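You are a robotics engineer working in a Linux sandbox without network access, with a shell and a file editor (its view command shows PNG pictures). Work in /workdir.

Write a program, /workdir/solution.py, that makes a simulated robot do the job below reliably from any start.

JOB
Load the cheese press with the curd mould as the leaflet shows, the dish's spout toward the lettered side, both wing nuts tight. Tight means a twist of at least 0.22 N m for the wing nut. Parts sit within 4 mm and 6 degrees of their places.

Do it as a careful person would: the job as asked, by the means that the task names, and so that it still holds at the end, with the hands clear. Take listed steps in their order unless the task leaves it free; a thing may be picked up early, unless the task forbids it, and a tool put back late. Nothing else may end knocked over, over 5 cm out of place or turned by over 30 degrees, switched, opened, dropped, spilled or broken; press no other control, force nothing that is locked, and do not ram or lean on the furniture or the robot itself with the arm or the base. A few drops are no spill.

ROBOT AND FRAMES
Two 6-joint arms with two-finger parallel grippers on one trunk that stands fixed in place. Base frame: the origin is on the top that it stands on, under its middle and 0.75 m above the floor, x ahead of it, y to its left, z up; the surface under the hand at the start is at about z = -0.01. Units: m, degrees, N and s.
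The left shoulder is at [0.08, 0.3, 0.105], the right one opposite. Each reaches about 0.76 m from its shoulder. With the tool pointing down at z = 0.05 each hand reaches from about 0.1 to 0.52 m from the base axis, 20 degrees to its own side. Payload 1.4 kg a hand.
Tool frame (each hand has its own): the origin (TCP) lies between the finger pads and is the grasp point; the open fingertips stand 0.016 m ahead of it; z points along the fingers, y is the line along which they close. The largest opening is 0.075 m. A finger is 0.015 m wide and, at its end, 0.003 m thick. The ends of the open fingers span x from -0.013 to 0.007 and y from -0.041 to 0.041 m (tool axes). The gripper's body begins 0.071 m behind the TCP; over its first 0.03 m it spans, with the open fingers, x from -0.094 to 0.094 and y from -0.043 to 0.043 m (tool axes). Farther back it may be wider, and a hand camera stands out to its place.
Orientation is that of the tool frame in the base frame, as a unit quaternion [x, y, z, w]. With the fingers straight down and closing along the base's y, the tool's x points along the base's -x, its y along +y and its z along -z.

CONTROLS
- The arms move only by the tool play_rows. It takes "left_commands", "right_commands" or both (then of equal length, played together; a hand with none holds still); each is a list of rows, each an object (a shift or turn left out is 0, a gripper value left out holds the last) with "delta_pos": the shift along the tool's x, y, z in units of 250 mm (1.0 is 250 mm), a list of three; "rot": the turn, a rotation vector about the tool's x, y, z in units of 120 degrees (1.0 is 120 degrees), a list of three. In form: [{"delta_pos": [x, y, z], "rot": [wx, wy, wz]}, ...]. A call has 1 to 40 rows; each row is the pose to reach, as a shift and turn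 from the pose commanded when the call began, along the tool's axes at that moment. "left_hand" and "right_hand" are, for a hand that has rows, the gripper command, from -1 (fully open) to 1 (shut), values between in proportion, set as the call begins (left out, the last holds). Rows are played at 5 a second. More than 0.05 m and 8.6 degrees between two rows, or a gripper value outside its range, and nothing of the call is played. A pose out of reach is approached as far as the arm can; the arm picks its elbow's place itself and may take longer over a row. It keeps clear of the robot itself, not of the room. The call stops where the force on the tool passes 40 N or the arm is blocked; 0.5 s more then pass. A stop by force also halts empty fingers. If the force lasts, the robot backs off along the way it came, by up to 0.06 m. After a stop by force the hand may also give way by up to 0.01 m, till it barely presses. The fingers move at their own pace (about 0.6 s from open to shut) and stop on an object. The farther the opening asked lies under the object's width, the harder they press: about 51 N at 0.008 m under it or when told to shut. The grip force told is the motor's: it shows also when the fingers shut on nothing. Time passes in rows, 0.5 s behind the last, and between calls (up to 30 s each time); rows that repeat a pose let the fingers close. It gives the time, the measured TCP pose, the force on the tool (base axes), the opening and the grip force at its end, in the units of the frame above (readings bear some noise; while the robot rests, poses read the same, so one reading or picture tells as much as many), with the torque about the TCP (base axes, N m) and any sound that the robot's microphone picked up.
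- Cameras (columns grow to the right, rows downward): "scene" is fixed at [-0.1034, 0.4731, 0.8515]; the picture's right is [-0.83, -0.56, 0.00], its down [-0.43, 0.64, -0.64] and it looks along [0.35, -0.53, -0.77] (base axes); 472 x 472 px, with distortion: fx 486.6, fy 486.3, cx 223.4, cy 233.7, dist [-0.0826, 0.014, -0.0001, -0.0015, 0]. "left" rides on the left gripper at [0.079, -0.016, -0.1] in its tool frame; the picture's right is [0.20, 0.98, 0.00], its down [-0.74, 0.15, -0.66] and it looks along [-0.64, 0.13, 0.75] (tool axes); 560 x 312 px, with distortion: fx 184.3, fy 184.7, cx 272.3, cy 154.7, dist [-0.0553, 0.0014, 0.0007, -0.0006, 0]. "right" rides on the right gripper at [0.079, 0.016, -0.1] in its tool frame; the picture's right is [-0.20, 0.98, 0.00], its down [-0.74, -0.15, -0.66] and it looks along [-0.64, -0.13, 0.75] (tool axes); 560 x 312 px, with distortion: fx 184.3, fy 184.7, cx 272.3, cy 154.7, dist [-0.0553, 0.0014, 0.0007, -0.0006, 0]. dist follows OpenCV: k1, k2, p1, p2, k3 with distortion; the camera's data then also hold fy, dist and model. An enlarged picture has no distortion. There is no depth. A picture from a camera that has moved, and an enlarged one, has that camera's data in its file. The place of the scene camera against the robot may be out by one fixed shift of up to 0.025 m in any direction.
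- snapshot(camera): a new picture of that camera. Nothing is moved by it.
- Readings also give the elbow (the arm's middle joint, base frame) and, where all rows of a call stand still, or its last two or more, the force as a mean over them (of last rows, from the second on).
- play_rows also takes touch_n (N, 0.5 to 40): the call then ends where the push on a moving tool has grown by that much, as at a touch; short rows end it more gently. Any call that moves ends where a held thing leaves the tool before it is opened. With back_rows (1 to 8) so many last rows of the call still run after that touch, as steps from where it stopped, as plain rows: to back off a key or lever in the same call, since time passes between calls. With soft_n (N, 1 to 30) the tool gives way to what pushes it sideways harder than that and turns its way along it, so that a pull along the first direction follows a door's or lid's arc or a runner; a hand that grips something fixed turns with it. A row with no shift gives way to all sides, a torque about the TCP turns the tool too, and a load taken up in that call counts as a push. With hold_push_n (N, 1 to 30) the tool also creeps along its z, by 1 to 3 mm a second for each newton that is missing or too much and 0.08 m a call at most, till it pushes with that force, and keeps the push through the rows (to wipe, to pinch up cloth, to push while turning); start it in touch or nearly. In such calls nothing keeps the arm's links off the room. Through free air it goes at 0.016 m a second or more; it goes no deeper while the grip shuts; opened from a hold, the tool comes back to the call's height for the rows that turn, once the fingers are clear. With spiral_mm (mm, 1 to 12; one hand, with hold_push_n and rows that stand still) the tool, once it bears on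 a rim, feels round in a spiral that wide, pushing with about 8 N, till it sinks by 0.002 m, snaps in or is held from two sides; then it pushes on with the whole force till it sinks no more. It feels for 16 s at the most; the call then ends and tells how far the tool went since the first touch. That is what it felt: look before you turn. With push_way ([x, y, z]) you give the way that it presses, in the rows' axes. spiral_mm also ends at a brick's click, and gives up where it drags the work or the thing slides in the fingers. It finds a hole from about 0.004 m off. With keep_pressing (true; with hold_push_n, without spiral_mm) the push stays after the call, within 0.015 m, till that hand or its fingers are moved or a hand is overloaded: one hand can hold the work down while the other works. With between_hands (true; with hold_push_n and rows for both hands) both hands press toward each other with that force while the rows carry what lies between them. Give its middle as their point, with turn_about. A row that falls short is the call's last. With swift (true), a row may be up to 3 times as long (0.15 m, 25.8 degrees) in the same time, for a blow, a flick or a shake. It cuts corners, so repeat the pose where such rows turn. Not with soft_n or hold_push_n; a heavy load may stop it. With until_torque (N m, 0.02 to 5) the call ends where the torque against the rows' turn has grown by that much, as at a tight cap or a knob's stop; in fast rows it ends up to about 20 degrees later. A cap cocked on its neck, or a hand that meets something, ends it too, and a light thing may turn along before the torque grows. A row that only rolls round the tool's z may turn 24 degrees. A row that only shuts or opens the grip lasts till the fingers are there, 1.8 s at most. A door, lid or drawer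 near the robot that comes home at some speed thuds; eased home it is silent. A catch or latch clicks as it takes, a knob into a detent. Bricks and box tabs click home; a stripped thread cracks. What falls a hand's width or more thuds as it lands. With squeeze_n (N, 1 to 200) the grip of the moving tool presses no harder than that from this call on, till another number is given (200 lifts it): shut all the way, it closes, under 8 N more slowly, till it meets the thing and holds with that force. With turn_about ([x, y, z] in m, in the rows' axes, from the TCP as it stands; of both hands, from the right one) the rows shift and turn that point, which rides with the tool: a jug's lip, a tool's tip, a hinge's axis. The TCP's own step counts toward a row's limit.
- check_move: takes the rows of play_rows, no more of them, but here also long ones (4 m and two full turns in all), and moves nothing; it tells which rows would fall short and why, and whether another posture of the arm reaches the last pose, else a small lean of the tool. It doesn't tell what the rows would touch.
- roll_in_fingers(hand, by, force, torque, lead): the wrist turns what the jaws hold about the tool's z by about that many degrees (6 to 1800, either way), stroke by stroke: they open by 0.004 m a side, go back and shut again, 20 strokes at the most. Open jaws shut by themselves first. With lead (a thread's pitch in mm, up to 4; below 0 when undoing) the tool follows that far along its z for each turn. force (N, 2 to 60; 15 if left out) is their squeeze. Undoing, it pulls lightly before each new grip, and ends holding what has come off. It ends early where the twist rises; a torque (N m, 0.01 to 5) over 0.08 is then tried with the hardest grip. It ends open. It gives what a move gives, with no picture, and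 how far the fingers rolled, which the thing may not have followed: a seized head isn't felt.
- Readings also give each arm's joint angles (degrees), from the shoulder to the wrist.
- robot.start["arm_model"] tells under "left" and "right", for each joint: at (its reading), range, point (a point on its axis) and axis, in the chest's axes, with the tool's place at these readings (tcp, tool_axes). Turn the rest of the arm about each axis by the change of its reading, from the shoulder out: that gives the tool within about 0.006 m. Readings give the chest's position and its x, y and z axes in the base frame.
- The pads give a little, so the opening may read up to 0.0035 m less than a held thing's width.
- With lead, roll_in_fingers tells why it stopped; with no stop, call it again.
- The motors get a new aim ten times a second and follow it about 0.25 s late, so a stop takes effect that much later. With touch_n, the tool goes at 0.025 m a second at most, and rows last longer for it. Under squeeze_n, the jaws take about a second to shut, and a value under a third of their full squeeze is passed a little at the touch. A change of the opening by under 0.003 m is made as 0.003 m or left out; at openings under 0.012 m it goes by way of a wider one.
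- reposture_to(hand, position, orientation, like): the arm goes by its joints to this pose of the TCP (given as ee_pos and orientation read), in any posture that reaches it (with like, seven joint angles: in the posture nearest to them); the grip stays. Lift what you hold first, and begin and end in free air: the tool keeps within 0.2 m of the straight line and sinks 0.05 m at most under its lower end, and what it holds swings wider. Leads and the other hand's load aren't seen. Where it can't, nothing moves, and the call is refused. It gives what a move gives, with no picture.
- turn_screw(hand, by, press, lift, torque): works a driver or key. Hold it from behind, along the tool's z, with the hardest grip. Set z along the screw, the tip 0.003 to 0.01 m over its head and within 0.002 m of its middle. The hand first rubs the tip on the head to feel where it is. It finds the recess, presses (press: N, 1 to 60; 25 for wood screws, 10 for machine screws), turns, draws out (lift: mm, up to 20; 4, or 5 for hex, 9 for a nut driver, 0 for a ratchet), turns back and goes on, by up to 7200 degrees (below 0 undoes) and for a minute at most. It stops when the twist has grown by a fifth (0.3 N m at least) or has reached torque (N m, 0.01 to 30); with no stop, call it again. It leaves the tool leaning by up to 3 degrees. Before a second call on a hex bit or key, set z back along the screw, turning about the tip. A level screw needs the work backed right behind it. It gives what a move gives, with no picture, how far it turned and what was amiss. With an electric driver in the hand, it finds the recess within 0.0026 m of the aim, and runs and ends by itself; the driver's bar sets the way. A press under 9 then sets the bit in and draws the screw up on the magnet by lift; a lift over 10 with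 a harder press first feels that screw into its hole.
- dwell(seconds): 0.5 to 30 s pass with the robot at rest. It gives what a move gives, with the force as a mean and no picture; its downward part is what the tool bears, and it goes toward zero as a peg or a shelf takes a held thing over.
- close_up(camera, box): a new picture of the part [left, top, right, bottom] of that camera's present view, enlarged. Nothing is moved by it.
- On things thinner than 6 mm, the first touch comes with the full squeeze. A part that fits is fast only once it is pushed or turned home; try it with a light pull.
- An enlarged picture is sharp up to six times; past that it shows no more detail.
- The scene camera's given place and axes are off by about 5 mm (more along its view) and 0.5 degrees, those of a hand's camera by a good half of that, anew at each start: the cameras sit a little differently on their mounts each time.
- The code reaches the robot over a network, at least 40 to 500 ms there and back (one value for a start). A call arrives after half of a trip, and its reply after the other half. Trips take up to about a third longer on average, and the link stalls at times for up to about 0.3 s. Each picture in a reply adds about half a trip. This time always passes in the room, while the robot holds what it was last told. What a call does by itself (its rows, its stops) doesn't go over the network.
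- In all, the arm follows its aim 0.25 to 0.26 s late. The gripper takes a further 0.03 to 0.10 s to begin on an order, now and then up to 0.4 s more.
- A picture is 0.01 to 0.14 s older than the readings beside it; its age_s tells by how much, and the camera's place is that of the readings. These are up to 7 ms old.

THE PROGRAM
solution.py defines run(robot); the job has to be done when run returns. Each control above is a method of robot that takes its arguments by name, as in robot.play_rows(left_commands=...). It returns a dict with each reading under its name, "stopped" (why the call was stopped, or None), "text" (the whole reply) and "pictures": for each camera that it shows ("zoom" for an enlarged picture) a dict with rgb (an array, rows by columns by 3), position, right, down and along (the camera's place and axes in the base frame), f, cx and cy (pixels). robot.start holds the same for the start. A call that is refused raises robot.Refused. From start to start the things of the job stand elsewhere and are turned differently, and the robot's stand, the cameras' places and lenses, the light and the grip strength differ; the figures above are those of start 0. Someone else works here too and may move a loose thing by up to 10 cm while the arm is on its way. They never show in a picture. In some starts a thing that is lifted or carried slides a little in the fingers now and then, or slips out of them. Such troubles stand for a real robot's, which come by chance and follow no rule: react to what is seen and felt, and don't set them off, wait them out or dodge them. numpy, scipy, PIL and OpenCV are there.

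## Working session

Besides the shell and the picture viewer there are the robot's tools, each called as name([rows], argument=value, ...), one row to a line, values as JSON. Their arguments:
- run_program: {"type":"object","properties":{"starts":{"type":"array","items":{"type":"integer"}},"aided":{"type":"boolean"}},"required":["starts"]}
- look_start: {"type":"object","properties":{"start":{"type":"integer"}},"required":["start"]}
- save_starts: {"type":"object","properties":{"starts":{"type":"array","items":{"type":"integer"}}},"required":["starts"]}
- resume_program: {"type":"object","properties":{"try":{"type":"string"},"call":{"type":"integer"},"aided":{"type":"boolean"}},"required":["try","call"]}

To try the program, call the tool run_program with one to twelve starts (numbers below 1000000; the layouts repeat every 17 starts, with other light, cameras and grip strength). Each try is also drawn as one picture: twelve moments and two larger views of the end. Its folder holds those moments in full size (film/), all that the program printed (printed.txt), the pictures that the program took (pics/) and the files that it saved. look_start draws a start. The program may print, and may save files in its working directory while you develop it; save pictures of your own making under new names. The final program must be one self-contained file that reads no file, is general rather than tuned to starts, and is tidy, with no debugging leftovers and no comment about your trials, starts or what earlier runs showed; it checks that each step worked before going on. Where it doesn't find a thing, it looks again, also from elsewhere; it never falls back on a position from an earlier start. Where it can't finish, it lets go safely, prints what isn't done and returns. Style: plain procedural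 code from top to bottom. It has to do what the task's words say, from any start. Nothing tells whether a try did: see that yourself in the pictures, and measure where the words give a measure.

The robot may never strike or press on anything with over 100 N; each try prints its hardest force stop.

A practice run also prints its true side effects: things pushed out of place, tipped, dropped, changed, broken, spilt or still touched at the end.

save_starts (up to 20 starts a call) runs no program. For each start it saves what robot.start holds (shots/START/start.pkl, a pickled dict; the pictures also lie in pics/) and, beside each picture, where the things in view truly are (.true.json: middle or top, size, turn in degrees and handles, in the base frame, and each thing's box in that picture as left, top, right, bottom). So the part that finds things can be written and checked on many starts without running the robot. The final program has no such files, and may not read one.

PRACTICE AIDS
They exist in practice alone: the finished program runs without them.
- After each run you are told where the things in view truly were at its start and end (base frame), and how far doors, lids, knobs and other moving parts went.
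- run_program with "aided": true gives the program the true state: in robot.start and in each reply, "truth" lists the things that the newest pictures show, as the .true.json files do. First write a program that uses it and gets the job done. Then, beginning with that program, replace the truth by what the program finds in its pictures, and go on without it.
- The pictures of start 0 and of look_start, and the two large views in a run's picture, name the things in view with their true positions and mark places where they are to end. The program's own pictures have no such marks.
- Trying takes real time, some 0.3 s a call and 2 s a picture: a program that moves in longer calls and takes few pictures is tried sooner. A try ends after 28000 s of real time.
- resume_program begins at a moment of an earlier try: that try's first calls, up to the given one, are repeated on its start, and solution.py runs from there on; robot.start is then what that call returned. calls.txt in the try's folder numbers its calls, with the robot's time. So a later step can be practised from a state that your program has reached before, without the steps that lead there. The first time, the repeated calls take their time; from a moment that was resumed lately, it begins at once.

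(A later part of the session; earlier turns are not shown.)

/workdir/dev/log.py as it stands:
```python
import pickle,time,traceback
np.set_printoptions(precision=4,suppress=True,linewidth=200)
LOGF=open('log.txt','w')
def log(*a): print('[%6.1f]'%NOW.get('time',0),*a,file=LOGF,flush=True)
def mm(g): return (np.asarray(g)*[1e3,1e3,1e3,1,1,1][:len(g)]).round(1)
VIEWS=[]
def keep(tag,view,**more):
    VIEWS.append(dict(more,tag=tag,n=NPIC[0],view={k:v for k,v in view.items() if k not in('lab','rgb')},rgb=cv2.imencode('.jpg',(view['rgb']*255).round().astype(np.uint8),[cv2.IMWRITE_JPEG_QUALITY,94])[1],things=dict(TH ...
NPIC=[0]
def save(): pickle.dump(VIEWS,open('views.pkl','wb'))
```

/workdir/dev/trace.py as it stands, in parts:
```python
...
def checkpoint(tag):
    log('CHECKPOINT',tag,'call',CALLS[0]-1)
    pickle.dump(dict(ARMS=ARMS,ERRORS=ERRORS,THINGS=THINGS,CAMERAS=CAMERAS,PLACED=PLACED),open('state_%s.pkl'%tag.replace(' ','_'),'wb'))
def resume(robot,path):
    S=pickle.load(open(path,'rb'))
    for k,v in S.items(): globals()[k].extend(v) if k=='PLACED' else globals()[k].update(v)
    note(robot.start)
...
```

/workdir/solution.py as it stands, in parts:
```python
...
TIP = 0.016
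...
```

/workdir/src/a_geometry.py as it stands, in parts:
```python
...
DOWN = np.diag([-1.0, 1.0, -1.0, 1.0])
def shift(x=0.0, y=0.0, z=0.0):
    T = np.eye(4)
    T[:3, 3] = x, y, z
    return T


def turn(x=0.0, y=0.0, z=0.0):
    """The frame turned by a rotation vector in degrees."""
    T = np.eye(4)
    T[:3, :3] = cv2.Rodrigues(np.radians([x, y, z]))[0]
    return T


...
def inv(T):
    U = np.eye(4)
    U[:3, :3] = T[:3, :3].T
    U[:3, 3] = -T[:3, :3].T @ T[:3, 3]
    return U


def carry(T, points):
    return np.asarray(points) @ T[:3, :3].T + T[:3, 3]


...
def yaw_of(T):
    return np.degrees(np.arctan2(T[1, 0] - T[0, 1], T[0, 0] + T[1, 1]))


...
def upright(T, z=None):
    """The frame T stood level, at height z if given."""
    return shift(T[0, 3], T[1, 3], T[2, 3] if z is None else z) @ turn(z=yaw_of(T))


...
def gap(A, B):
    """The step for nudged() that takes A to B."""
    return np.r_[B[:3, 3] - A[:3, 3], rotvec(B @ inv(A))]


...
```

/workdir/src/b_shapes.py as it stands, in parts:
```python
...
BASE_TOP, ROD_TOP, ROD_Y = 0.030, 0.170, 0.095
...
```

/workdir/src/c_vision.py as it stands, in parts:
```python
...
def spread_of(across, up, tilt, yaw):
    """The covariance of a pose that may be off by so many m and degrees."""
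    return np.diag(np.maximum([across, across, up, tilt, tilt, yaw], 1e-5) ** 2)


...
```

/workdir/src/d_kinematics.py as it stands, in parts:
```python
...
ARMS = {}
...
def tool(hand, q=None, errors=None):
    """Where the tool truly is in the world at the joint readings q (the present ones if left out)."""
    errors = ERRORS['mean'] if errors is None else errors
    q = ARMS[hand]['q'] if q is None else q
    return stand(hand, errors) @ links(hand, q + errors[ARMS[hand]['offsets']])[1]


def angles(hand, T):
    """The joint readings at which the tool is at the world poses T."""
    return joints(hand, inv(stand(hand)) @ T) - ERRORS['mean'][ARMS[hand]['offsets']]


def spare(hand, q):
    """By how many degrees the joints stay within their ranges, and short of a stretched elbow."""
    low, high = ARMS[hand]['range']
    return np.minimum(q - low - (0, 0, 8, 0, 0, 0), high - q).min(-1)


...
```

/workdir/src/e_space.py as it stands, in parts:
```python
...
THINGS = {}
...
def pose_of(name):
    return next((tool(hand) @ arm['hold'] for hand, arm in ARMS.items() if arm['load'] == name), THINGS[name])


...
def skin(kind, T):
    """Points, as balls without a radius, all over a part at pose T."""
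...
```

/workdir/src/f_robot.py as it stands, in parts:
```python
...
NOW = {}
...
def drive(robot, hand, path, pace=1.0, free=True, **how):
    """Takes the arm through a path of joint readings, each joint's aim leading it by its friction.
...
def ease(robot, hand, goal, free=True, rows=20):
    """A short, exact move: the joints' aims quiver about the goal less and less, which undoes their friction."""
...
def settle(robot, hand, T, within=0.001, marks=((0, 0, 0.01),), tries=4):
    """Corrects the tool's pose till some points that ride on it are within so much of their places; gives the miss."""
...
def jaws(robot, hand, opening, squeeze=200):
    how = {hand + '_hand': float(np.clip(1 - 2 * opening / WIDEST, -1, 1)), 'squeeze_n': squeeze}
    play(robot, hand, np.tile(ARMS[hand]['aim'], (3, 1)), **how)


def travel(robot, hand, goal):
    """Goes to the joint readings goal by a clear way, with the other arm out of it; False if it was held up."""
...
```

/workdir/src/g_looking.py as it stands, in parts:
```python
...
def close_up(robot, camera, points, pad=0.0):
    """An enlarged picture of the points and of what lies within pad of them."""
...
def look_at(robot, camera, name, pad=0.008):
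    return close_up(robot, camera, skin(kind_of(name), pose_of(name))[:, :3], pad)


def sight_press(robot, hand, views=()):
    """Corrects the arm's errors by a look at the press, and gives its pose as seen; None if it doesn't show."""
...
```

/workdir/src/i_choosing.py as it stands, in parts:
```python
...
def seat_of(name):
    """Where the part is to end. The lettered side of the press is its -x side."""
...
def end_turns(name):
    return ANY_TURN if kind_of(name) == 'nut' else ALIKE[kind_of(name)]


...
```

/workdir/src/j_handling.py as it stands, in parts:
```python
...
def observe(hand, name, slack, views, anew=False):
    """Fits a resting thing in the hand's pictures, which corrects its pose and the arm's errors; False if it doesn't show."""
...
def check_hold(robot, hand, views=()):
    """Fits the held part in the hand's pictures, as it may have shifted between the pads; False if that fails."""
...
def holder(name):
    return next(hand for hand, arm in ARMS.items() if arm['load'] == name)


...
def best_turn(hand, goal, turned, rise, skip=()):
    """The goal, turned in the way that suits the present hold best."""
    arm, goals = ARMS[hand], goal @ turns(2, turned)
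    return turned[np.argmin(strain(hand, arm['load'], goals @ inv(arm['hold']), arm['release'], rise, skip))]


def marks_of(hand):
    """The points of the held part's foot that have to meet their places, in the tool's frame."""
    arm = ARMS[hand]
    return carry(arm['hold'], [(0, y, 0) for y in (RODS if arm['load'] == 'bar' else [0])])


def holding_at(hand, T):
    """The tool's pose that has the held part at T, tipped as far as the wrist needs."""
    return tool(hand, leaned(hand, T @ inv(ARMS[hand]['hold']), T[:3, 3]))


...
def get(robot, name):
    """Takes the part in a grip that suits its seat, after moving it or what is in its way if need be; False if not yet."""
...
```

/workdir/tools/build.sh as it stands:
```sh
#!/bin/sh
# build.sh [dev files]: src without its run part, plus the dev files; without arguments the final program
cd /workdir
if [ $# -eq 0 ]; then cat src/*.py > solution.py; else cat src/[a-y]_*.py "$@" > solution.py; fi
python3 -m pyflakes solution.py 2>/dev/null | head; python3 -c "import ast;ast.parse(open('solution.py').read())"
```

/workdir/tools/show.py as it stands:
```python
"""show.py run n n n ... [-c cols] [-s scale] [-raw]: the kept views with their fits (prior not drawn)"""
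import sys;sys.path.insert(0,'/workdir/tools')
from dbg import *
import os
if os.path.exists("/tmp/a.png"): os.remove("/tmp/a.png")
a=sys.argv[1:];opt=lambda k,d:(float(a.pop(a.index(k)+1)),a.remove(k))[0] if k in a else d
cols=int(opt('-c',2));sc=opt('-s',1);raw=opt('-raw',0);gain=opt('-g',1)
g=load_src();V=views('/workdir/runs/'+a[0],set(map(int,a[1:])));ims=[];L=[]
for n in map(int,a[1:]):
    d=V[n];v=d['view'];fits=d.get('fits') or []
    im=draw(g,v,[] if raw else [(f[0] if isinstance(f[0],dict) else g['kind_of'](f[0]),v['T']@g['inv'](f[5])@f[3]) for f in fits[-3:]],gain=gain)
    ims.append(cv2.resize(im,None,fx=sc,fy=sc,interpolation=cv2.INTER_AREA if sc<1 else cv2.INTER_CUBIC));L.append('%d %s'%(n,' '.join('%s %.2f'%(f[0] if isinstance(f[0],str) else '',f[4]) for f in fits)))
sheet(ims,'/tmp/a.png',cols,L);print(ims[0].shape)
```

```bash
cd /workdir && ls runs/016_start3 runs/016_start3/film runs/016_start1 | head -60; tail -5 runs/016_start3/log.txt; cat runs/016_start3/calls.txt | tail -5; python3 tools/ev_plan.py
```

```text
runs/016_start1:
calls.txt
film
film.png
log.txt
pics
printed.txt
solution.py
state_bar.pkl
state_block.pkl
views.pkl

runs/016_start3:
calls.txt
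film
film.png
log.txt
pics
printed.txt
solution.py
state_bar.pkl
state_block.pkl
views.pkl

runs/016_start3/film:
00_0s.png
01_27s.png
02_56s.png
03_79s.png
04_110s.png
05_131s.png
06_162s.png
07_196s.png
08_251s.png
09_319s.png
10_378s.png
11_450s.png
[ 448.6]  sight_press True [ 0.3 -0.3  1.4  1.1 -0.3  1.2]
[ 448.6]   fit_part #84 bar share 0.75 step [ 0.4  0.3 -0.  -0.7 -1.1 -0.4]
[ 448.6]  observe bar True [  1.3   0.9 143. ] y179.9 t1.3
[ 448.6] seated bar True [('press bar', [0.27, -0.288, 0.15], 90.0)]
[ 448.6] CHECKPOINT bar call 190
186 444.3 s play_rows
187 446.2 s play_rows
188 448.6 s play_rows
189 449.1 s close_up
190 449.9 s close_up
0 [ 0.21 -0.01] 1s dis l 3.3 b0 | mou l 0.5 b5 | fol r 0.4 b10 | blo r 0.8 b10 | bar r 1.8 b15 | fir r 3.0 b25 | sec r 1.8 b15
1 [0.33 0.26] 6s dis l 4.0 b15 | mou l 0.3 b5 | fol l 0.6 b10 | blo l 0.9 b10 | bar l 7.6 b15 [4.1 [0.15 0.  ]] | fir l 4.2 b20 | sec l 9.6 b35 [5.1 [0.15 0.06]]
2 [0.3 0.1] 2s dis l 3.5 b5 | mou l 0.5 b5 | fol r 2.0 b20 | blo r 2.2 b25 | bar l 2.7 b15 | fir l 6.0 b25W [6.5 [0.27 0.36]] | sec r 2.1 b20
3 [ 0.3  -0.28] 1s dis r 3.9 b10 | mou r 0.4 b5 | fol r 0.7 b10 | blo r 0.7 b10 | bar r 3.7 b5 | fir r 2.9 b15W | sec r 1.8 b15
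4 [ 0.32 -0.25] 0s dis r 3.4 b0 | mou r 0.3 b5 | fol r 0.6 b10 | blo r 0.6 b10 | bar r 3.6 b5 | fir r 3.1 b20 | sec r 2.1 b15
5 [0.3 0.3] 4s dis l 3.2 b0 | mou l 0.4 b5 | fol l 0.4 b5 | blo l 0.5 b10 | bar l 4.2 b5 | fir l 7.7 b10W [6.7 [0.15 0.48]] | sec l 10.5 b30 [7.0 [0.15 0.  ]]
6 [ 0.29 -0.12] 1s dis r 3.7 b10 | mou l 1.1 b15 | fol r 0.4 b10 | blo r 0.7 b10 | bar r 2.2 b20 | fir r 3.3 b15 | sec r 3.0 b15
7 [ 0.3  -0.11] 1s dis l 3.5 b5 | mou r 0.3 b5 | fol r 0.6 b10 | blo r 1.0 b10 | bar r 3.3 b15 | fir r 3.5 b15 | sec r 2.5 b15W
8 [0.27 0.1 ] 5s dis l 3.7 b15 | mou l 0.4 b5 | fol r 1.3 b15 | blo l 0.9 b10 | bar r 5.7 b15 [3.0 [ 0.15 -0.12]] | fir l 8.1 b25 [8.7 [0.27 0.36]] | sec r 1.8 b15
9 [0.31 0.12] 4s dis l 3.3 b0 | mou l 0.5 b5 | fol l 0.4 b5 | blo r 3.0 b30 | bar l 11.1 b15 [3.1 [ 0.21 -0.18]] | fir l 3.5 b15W | sec l 2.8 b15
10 [ 0.31 -0.04] 0s dis l 4.0 b15 | mou l 1.2 b15 | fol r 0.8 b10 | blo r 1.2 b15 | bar r 2.5 b15 | fir r 3.9 b25 | sec r 2.1 b15
11 [0.3  0.02] 1s dis l 3.3 b0 | mou l 0.4 b5 | fol r 0.8 b15 | blo r 1.2 b15 | bar r 3.8 b15 | fir r 4.4 b30 | sec r 1.5 b15
12 [0.3  0.06] 7s dis l 3.5 b0 | mou l 0.4 b5 | fol r 0.9 b15 | blo r 2.0 b15 | bar r 11.3 b15 [3.0 [ 0.15 -0.06]] | fir l 5.4 b20 [2.0 [ 0.15 -0.06]] | sec r 7.5 b35W [9.0 [ 0.27 -0.24]]
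13 [0.31 0.04] 0s dis l 3.4 b0 | mou l 0.4 b0 | fol l 0.9 b10 | blo r 1.3 b15 | bar r 4.0 b15 | fir l 2.4 b15 | sec r 1.7 b15
14 [0.31 0.04] 4s dis l 3.4 b0 | mou l 0.6 b5 | fol l 2.0 b15 | blo r 1.2 b15 | bar l 9.6 b15 [3.5 [0.15 0.  ]] | fir l 2.5 b15 | sec r 1.7 b15
15 [0.31 0.08] 4s dis l 3.3 b0 | mou l 0.6 b0 | fol r 1.9 b15 | blo l 1.2 b15 | bar r 7.3 b15 [3.3 [0.15 0.06]] | fir l 2.1 b15 | sec r 3.1 b15W
16 [0.31 0.04] 0s dis l 4.0 b15 | mou l 1.0 b10 | fol r 1.1 b15 | blo l 0.9 b15 | bar r 4.2 b15 | fir l 2.9 b20W | sec r 2.8 b15
```

View /workdir/runs/016_start3/film.png

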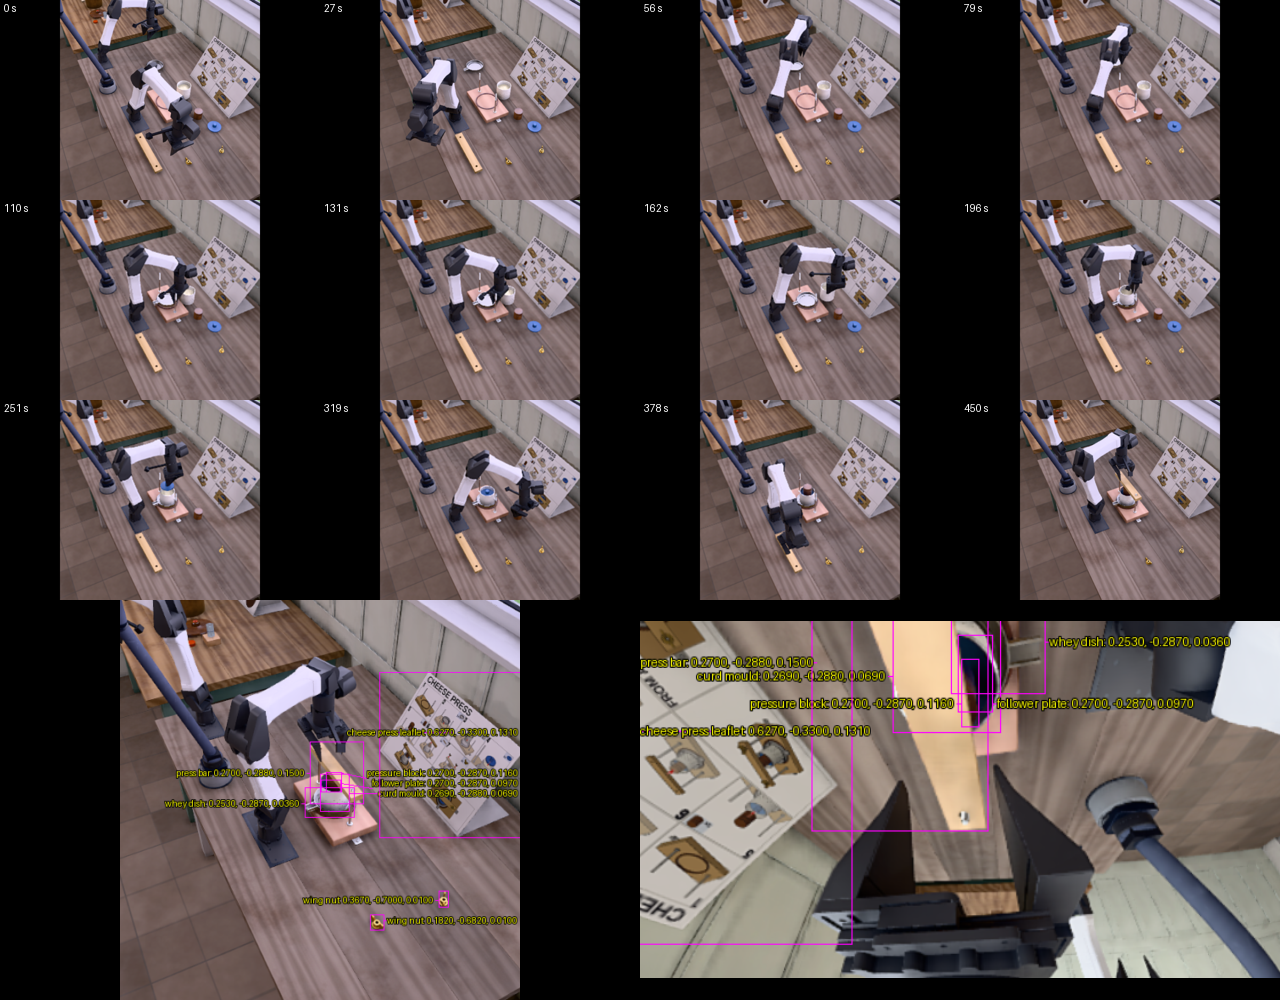

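```bash
cd /workdir && cat > dev/n1.py <<'EOF'
def sight_rod(robot,hand,y):
    name=ARMS[hand]['load']
    rod = carry(THINGS['press'], [(0, y, ROD_TOP), (0, y, ROD_TOP - 0.01)])
    views=[close_up(robot,hand,np.vstack([rod,skin('nut',pose_of(name))[:,:3]]),0.006)]
    ok=check_hold(robot,hand,views)
    sight_press(robot,hand,views)
    return ok
def run(robot):
    try:
        resume(robot,'/workdir/runs/016_start3/state_bar.pkl')
        for a in ARMS.values(): a.setdefault('shunned',[]);a.setdefault('halt',None)
        name='second nut'
        for _ in range(3):
            if get(robot,name): break
        hand=holder(name)
        checkpoint('held')
        turned = turn(z=best_turn(hand, seat_of(name), end_turns(name), 0.006, ['mould']))
        goal=seat_of(name)@turned
        travel(robot, hand, angles(hand, holding_at(hand, shift(z=0.03) @ goal)))
        for rise in (0.025,0.012,0.006,0.003):
            settle(robot,hand,holding_at(hand, shift(z=rise) @ goal),0.0008,marks_of(hand),2)
            sight_rod(robot,hand,-ROD_Y)
            log('nut vs goal',mm(gap(goal,pose_of(name))),ARMS[hand]['q'].round(1))
        checkpoint('over')
        log(NOW['truth'])
    except Exception: log(traceback.format_exc())
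    save()
EOF
tools/build.sh dev/log.py dev/trace.py dev/n1.py
```

```text
(no output)
```

resume_program(try="016_start3", call=190, aided=true)

```text
start 3: the program ran to its end; ended at 551 s after 32 calls; force stops 0; side effects: curd nut is still touched; picture: runs/017_start3/film.png
truly, at the start (base frame, m): whey dish middle [0.345, 0.063, 0.008], turned -79.0 degrees; curd mould middle [0.397, -0.259, 0.038], turned -1.0 degrees; follower plate middle [0.423, -0.554, 0.012], turned -107.0 degrees; pressure block middle [0.381, -0.451, 0.023], turned 60.0 degrees; press bar middle [0.029, -0.546, 0.007], turned -89.0 degrees; wing nut middle [0.367, -0.7, 0.01], turned 50.0 degrees; wing nut middle [0.182, -0.682, 0.01], turned 103.0 degrees
truly, at the end (base frame, m): whey dish middle [0.253, -0.287, 0.036], turned -90.0 degrees; curd mould middle [0.269, -0.288, 0.069], turned 107.0 degrees; follower plate middle [0.27, -0.287, 0.097], turned -106.0 degrees; pressure block middle [0.27, -0.287, 0.116], turned 132.0 degrees; press bar middle [0.27, -0.288, 0.15], turned 90.0 degrees; wing nut middle [0.269, -0.382, 0.183], turned 75.0 degrees; wing nut middle [0.182, -0.682, 0.01], turned 103.0 degrees; cheese press leaflet middle [0.627, -0.33, 0.131], turned -90.0 degrees
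```

```bash
cd /workdir && cut -c1-700 runs/017_start3/log.txt; cat runs/017_start3/printed.txt | tail; tail -3 runs/017_start3/calls.txt
```

```text
[ 449.9] best_grip second nut 3.1 right b15
[ 449.9] best_grip second nut 3.1 right b15
[ 449.9] best_grip second nut 3.1 right b15
[ 449.9] best_grip second nut 3.1 right b15
[ 451.9]  jaws right 0.060 -> 0.0604 0N call 2
[ 463.0]  travel right True q[-54.  54.  24.  83.  87. -14.] miss [ 2.2 -9.6  5.1 -1.9 -1.2 -0.5]
[ 463.0]   fit_part #0 second nut share 0.56 step [  9.1 -12.1   5.4  -1.6  -1.2   0.8]
[ 463.0]  observe second nut True [  96.8 -415.5   -0.3] y50.7 t0.0
[ 467.5]   glide right True miss [ 0.8  1.5 -2.4  0.3  0.2  0.5] F[ 2. -2.  2.]
[ 467.5]  settle right off 2.3 [ 0.8  1.5 -2.4  0.3  0.2  0.5]
[ 467.5]   fit_part #1 second nut share 0.54 step [-1.1  6.7 -4.3  0.8  0.3 -3.2]
[ 467.5]  observe second nut True [  96.3 -412.8   -0.2] y47.5 t0.1
[ 470.0]   glide right True miss [-1.4  2.6 -7.7  0.9  0.5  0.1] F[ 4. -7.  1.]
[ 480.4]  settle right off 1.2 [-0.2 -0.8 -1.4  0.2  0.1 -0.1]
[ 482.5]  glide right True miss [ 0.7  0.9 -0.9  0.   0.1  0.2] F[ 5. -8.  0.]
[ 487.8]  settle right off 1.1 [ 0.6  0.6 -1.1  0.  -0.   0.1]
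[ 489.6]  jaws right 0.000 -> 0.0420 50N call 13
[ 492.4]  glide right True miss [ 0.2 -0.2  8.7 -0.8 -0.6  0. ] F[-5.  7. -3.]
[ 492.4]   fit_part #2 second nut share 0.60 step [ 0.4 -0.3  0.7  0.1 -0.8 -1.5]
[ 492.4]  check_hold True part [  98.  -412.8   49.2] y46.0 t1.6
[ 492.4] take second nut True
[ 492.4] CHECKPOINT held call 14
[ 499.5] travel right True q[-22. -12.  91.  83.  90.  -4.] miss [-3.8  1.   1.3  0.1 -0.3 -0.2]
[ 510.0] settle right off 0.3 [ 0.2 -0.1  0.2 -0.  -0.2  0.1]
[ 510.0]  fit_part #3 second nut share 0.62 step [-0.2  0.1  0.3 -0.1 -0.5 -0.6]
[ 510.0] check_hold True part [  0.1 -95.  195.5] y69.5 t0.7
[ 510.0]  best_fit #4,3 press share 0.64 step [-3.5  2.1 -2.5  0.5  0.8  0.2]
[ 510.0] sight_press True [ 0.1 -0.5  0.2  2.7  0.   1. ]
[ 510.0] nut vs goal [ 0.7 -0.6 28.7 -0.5 -1.5 -0.7] [-21.8 -12.7  92.8  81.9  89.7  -4.5]
[ 513.5]  glide right True miss [ 0.3 -0.  -1.6 -0.2  0.1  0.5] F[2. 0. 3.]
[ 523.9] settle right off 1.0 [ 0.3 -0.7  0.8 -0.2 -0.1 -0.2]
[ 523.9]  fit_part #5 second nut share 0.63 step [-0.1  0.1  0.1  0.1  0.  -0.4]
[ 523.9] check_hold True part [  0.2 -95.7 182.8] y69.4 t0.1
[ 523.9]  best_fit #6,5 press share 0.64 step [-0.4 -0.5 -0.2 -0.   0.1 -0.1]
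[ 523.9] sight_press True [ 0.2 -0.5  0.2  2.7  0.   1. ]
[ 523.9] nut vs goal [ 0.5 -0.3 13.  -0.1 -0.2 -0.6] [-21.8 -12.7  96.6  79.6  89.7  -5. ]
[ 536.4] settle right off 1.1 [-0.7  0.8  0.2  0.   0.1  0.3]
[ 536.4]  fit_part #7 second nut share 0.67 step [-0.3  0.1  0.3  0.1  0.2 -0.4]
[ 536.4] check_hold True part [ -1.  -94.1 176.4] y69.8 t0.3
[ 536.4]  best_fit #8,7 press share 0.64 step [-0.3  0.6 -0.1 -0.   0.   0. ]
[ 536.4] sight_press True [ 0.1 -0.5  0.2  2.7 -0.   1. ]
[ 536.4] nut vs goal [-0.9  0.5  6.5  0.   0.3 -0.2] [-21.6 -13.2  98.7  78.3  89.6  -5.6]
[ 548.6] settle right off 0.6 [-0.  -0.6  0.  -0.  -0.2  0. ]
[ 548.6]  fit_part #9 second nut share 0.65 step [ 0.   0.1 -0.   0.   0.1 -0.1]
[ 548.6] check_hold True part [  0.1 -95.6 173. ] y69.9 t0.1
[ 548.6]  best_fit #10,9 press share 0.65 step [ 0.4 -0.1  0.   0.  -0.  -0.1]
[ 548.6] sight_press True [ 0.2 -0.5  0.2  2.7  0.   0.9]
[ 548.6] nut vs goal [ 0.1 -0.3  3.  -0.  -0.   0.1] [-21.8 -13.7  99.8  77.1  89.4  -6.1]
[ 548.6] CHECKPOINT over call 32
[ 548.6] [{'name': 'whey dish', 'centre': [0.253, -0.287, 0.036], 'size': [0.116, 0.146, 0.02], 'yaw': -90.0, 'tilt': 0, 'foot_top_z': [0.026, 0.046]}, {'name': 'curd mould', 'centre': [0.269, -0.288, 0.069], 'size': [0.086, 0.086, 0.08], 'yaw': 107.0, 'tilt': 0, 'foot_top_z': [0.029, 0.109]}, {'name': 'follower plate', 'centre': [0.27, -0.287, 0.097], 'size': [0.076, 0.076, 0.028], 'yaw': -106.0, 'tilt': 0, 'foot_top_z': [0.083, 0.111]}, {'name': 'pressure block', 'centre': [0.27, -0.287, 0.116], 'size': [0.048, 0.048, 0.05], 'yaw': 132.0, 'tilt': 0, 'foot_top_z': [0.091, 0.141]}, {'name': 'press bar', 'centre': [0.27, -0.288, 0.15], 'size': [0.24, 0.038, 0.018], 'yaw': 90.0, 'tilt': 0, 'fo
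220 548.6 s play_rows
221 549.1 s close_up
222 550.1 s close_up
```

```bash
cd /workdir && python3 tools/show.py 017_start3 0 1 2 5 9 10 -c 2; grep -o "{'name': 'wing nut[^}]*}" runs/017_start3/log.txt
```

```text
(312, 560, 3)
{'name': 'wing nut', 'centre': [0.269, -0.382, 0.183], 'size': [0.043, 0.024, 0.023], 'yaw': 75.0, 'tilt': 1, 'foot_top_z': [0.171, 0.195]}
{'name': 'wing nut', 'centre': [0.182, -0.682, 0.01], 'size': [0.043, 0.024, 0.023], 'yaw': 103.0, 'tilt': 0, 'foot_top_z': [-0.002, 0.022]}
```

View /tmp/a.png

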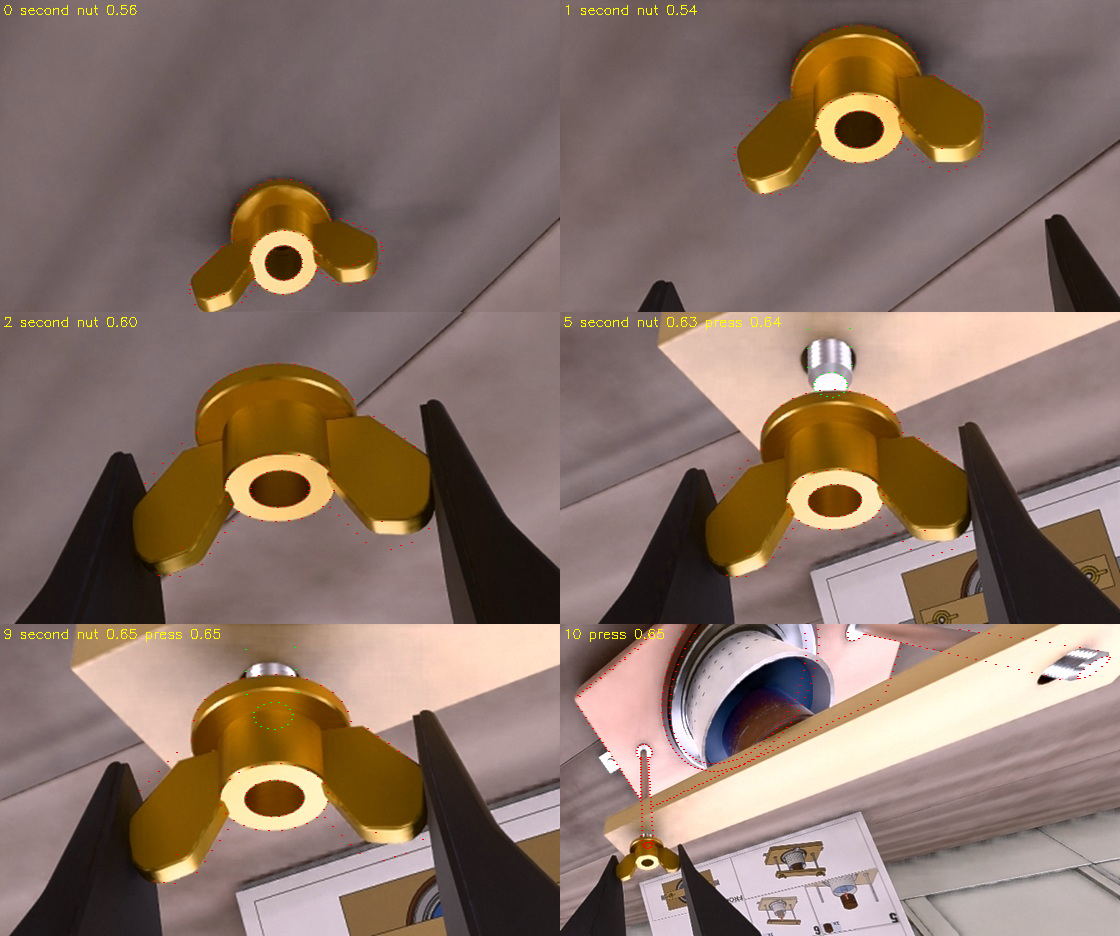

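```bash
cd /workdir && cat > dev/nlib.py <<'EOF'
def sight_rod(robot,hand,y):
    name=ARMS[hand]['load']
    rod = carry(THINGS['press'], [(0, y, ROD_TOP), (0, y, ROD_TOP - 0.01)])
    views=[close_up(robot,hand,np.vstack([rod,skin('nut',pose_of(name))[:,:3]]),0.006)]
    ok=check_hold(robot,hand,views)
    sight_press(robot,hand,views)
    return ok
def nut_truth():
    return [(t['centre'],t['yaw'],t['tilt'],t['foot_top_z'],{k:v for k,v in t.items() if k not in('name','centre','yaw','tilt','foot_top_z','size')}) for t in NOW.get('truth') or [] if t['name']=='wing nut' and t['centre'][2]>.05]
def W(h): return 'F%s M%s o%.1f'%(np.round(NOW[h+'_contact_force']),np.round(NOW[h+'_wrist_torque'],2),ARMS[h]['opening']*1e3)
EOF
cat > dev/n2.py <<'EOF'
def run(robot):
    try:
        resume(robot,'/workdir/runs/017_start3/state_over.pkl')
        name='second nut';hand=holder(name)
        goal=upright(pose_of(name),ROD_TOP);goal[:2,3]=seat_of(name)[:2,3]
        def rep(tag):
            w=W(hand)
            sight_rod(robot,hand,-ROD_Y)
            log('##',tag,mm(gap(goal,pose_of(name))),w,nut_truth())
        for z in (-0.001,-0.005):
            ease(robot,hand,angles(hand,holding_at(hand,shift(z=z)@goal)),free=False)
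            rep('down %.0f'%(z*1e3))
        for a in (20,40,60,80,100):
            path=[angles(hand,shift(z=-.005)@goal@turn(z=-b)@inv(ARMS[hand]['hold'])) for b in np.arange(a-16,a+1,4)]
            log('spare',spare(hand,np.array(path)).round(1),path[-1].round())
            if spare(hand,path[-1])<0: break
            drive(robot,hand,path,0.7,free=False)
            rep('turn %d'%a)
        log(NOW['text'])
        checkpoint('turned')
    except Exception: log(traceback.format_exc())
    save()
EOF
tools/build.sh dev/log.py dev/trace.py dev/nlib.py dev/n2.py
```

```text
(no output)
```

resume_program(try="017_start3", call=222, aided=true)

```text
start 3: the program ran to its end; ended at 585 s after 18 calls; force stops 0; side effects: curd nut is still touched; picture: runs/018_start3/film.png
truly, at the start (base frame, m): whey dish middle [0.345, 0.063, 0.008], turned -79.0 degrees; curd mould middle [0.397, -0.259, 0.038], turned -1.0 degrees; follower plate middle [0.423, -0.554, 0.012], turned -107.0 degrees; pressure block middle [0.381, -0.451, 0.023], turned 60.0 degrees; press bar middle [0.029, -0.546, 0.007], turned -89.0 degrees; wing nut middle [0.367, -0.7, 0.01], turned 50.0 degrees; wing nut middle [0.182, -0.682, 0.01], turned 103.0 degrees
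truly, at the end (base frame, m): whey dish middle [0.253, -0.287, 0.036], turned -90.0 degrees; curd mould middle [0.269, -0.288, 0.069], turned 107.0 degrees; follower plate middle [0.27, -0.287, 0.097], turned -106.0 degrees; pressure block middle [0.27, -0.287, 0.116], turned 132.0 degrees; press bar middle [0.27, -0.288, 0.15], turned 90.0 degrees; wing nut middle [0.27, -0.382, 0.178], turned -4.0 degrees; wing nut middle [0.182, -0.682, 0.01], turned 103.0 degrees; cheese press leaflet middle [0.627, -0.33, 0.131], turned -90.0 degrees
```

```bash
cd /workdir && grep -vE "fit_part|best_fit|sight_press" runs/018_start3/log.txt | cut -c1-250; python3 tools/show.py 018_start3 0 2 4 6 8 10 -c 2
```

```text
[ 555.5] ease right miss [ 1.  -0.1 -0.5  0.  -0.2  0.1] F[ 0. -1. -0.]
[ 555.5] check_hold True part [  0.8 -94.8 168.8] y69.3 t0.7
[ 555.5] ## down -1 [ 0.7 -0.2 -1.1  0.5 -0.6 -1.1] F[ 0. -1. -0.] M[ 0.05 -0.02  0.04] o42.0 [([0.27, -0.382, 0.178], 75.0, 0, [0.166, 0.189], {})]
[ 562.6] ease right miss [ 0.4 -0.3  3.5  0.1 -1.  -0.7] F[-0. -2.  4.]
[ 562.6] check_hold True part [  1.1 -95.6 168.2] y70.0 t1.2
[ 562.6] ## down -5 [ 1.1 -0.6 -1.7 -0.2 -1.2 -0.3] F[-0. -2.  4.] M[ 0.15 -0.07  0.01] o42.0 [([0.27, -0.382, 0.178], 76.0, 0, [0.166, 0.189], {})]
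[ 562.6] spare [12.2 12.1 12.  11.8 11.6] [-21. -13. 101.  76.  94.  13.]
[ 567.7] check_hold True part [  1.  -95.9 168. ] y50.6 t0.7
[ 567.7] ## turn 20 [  1.8  -1.3  -2.1  -0.3  -0.8 -19.7] F[-4. -2. -0.] M[ 0.21 -0.25  0.08] o42.0 [([0.27, -0.382, 0.178], 56.0, 0, [0.166, 0.189], {})]
[ 567.7] spare [10.9 10.5 10.1  9.6  9.1] [-21. -12. 101.  79.  98.  32.]
[ 572.8] check_hold True part [  0.7 -97.7 167.8] y30.3 t1.3
[ 572.8] ## turn 40 [  1.   -2.2  -2.5  -0.6  -1.1 -40. ] F[-2.  0. -1.] M[ 0.05 -0.01  0.07] o42.0 [([0.27, -0.382, 0.178], 36.0, 0, [0.166, 0.189], {})]
[ 572.8] spare [8.3 7.7 7.  6.3 5.6] [-22. -11.  99.  82. 102.  52.]
[ 577.9] check_hold True part [ -0.3 -98.3 167.5] y10.4 t2.0
[ 577.9] ## turn 60 [ -0.   -3.7  -3.7  -1.5  -1.4 -60. ] F[-3.  1.  0.] M[-0.07 -0.11  0.05] o42.0 [([0.27, -0.382, 0.178], 16.0, 0, [0.166, 0.189], {})]
[ 577.9] spare [4.5 3.7 3.  2.2 1.4] [-23. -10.  98.  87. 102.  72.]
[ 583.1] check_hold True part [ -0.1 -98.3 166.8] y-9.4 t2.5
[ 583.1] ## turn 80 [ -1.3  -2.7  -3.1  -2.3  -1.3 -79.7] F[-2.  1. -1.] M[-0.05 -0.04  0.07] o42.0 [([0.27, -0.382, 0.178], -4.0, 0, [0.166, 0.189], {})]
[ 583.1] spare [ 1.   0.3 -0.5 -1.2 -1.9] [-25.  -9.  98.  90. 101.  90.]
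[ 583.1] 1.30 times; it has an f, cx and cy of its own
[ 583.1] CHECKPOINT turned call 18
(312, 560, 3)
```

View /tmp/a.png

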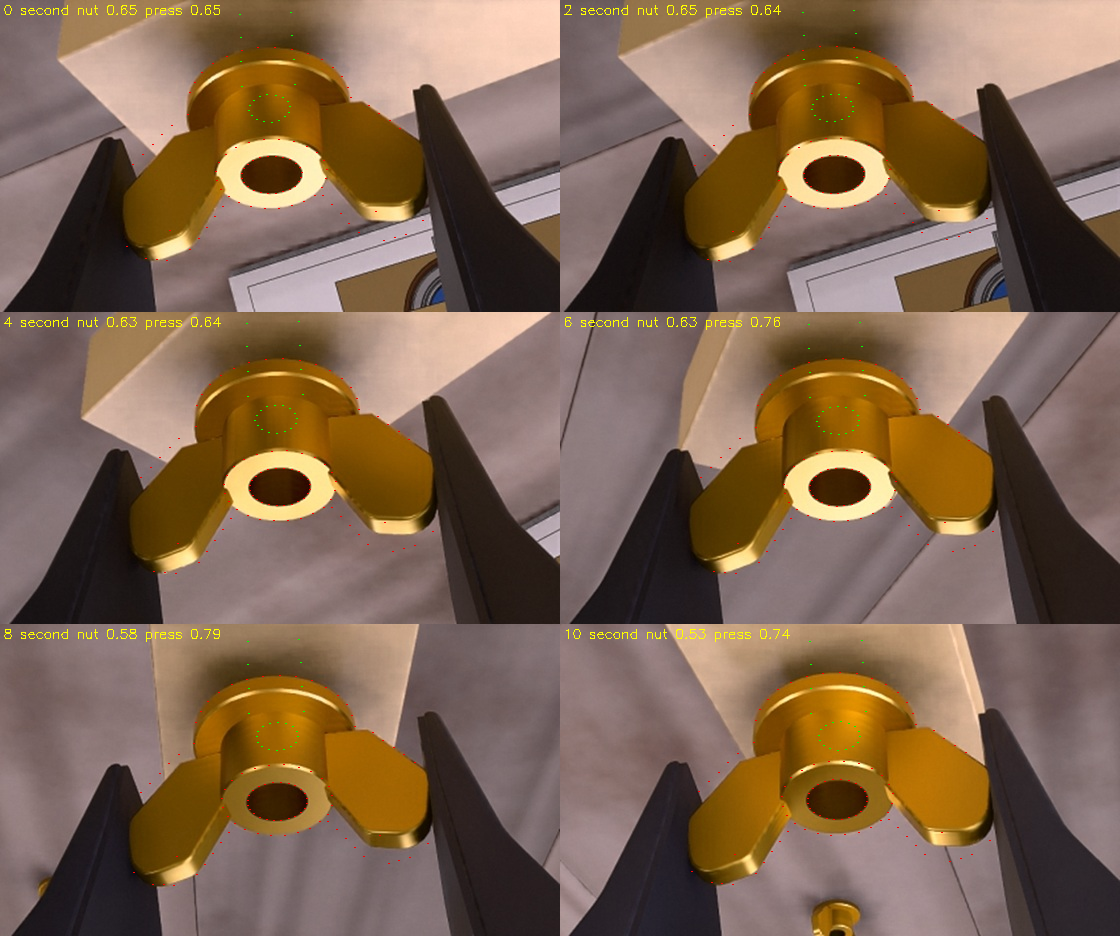

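```bash
cd /workdir && tail -1 runs/018_start3/calls.txt && cat > dev/n3.py <<'EOF'
def run(robot):
    try:
        resume(robot,'/workdir/runs/018_start3/state_turned.pkl')
        name='second nut';hand=holder(name);arm=ARMS[hand]
        G=shift(z=0.005)@DOWN@turn(y=15)@shift(z=-TIP)
        T=pose_of(name);log('G',inv(arm['hold']))
        THINGS[name]=T
        jaws(robot,hand,0.06);arm['load']=None
        axis=seat_of(name)
        def look():
            v=[look_at(robot,hand,name,0.006)]
            ok=observe(hand,name,spread_of(0.0003,0.0005,0.3,4),v)
            return ok
        look();log('## released',nut_truth())
        for k in range(34):
            N=upright(THINGS[name]);N[:2,3]=axis[:2,3];THINGS[name]=N
            now=yaw_of(inv(N)@tool(hand)@inv(G))
            start=round((now+90)/90)*90
            path=[angles(hand,N@turn(z=a)@G) for a in np.linspace(now,start,12)]
            drive(robot,hand,path,1.3)
            miss=mm(gap(N@turn(z=start)@G,tool(hand)))
            jaws(robot,hand,0)
            hold=inv(tool(hand))@N
            out=[]
            for part in range(2):
                path=[angles(hand,shift(z=-.002)@N@turn(z=start-a)@G) for a in np.linspace(45*part+5,45*part+45,9)]
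                ok=drive(robot,hand,path,1.0,free=False,until_torque=0.25)
                out.append(W(hand))
                if not ok: break
            THINGS[name]=tool(hand)@hold
            hard=abs(NOW[hand+'_wrist_torque'][2])>0.3 or not ok
            jaws(robot,hand,0.06)
            look()
            log('##',k,miss,out,nut_truth())
            checkpoint('s%d'%k)
            if hard: break
    except Exception: log(traceback.format_exc())
    save()
EOF
tools/build.sh dev/log.py dev/trace.py dev/nlib.py dev/n3.py
```

```text
240 584.6 s close_up
```

resume_program(try="018_start3", call=240, aided=true)

```text
start 3: the program ran to its end; ended at 1608 s after 238 calls; force stops 0; side effects: none; picture: runs/019_start3/film.png
truly, at the start (base frame, m): whey dish middle [0.345, 0.063, 0.008], turned -79.0 degrees; curd mould middle [0.397, -0.259, 0.038], turned -1.0 degrees; follower plate middle [0.423, -0.554, 0.012], turned -107.0 degrees; pressure block middle [0.381, -0.451, 0.023], turned 60.0 degrees; press bar middle [0.029, -0.546, 0.007], turned -89.0 degrees; wing nut middle [0.367, -0.7, 0.01], turned 50.0 degrees; wing nut middle [0.182, -0.682, 0.01], turned 103.0 degrees
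truly, at the end (base frame, m): whey dish middle [0.253, -0.287, 0.036], turned -90.0 degrees; curd mould middle [0.269, -0.288, 0.069], turned 107.0 degrees; follower plate middle [0.27, -0.287, 0.097], turned -106.0 degrees; pressure block middle [0.27, -0.287, 0.116], turned 131.0 degrees; press bar middle [0.269, -0.288, 0.15], turned 90.0 degrees; wing nut middle [0.27, -0.382, 0.178], turned -6.0 degrees; wing nut middle [0.182, -0.682, 0.01], turned 103.0 degrees
```

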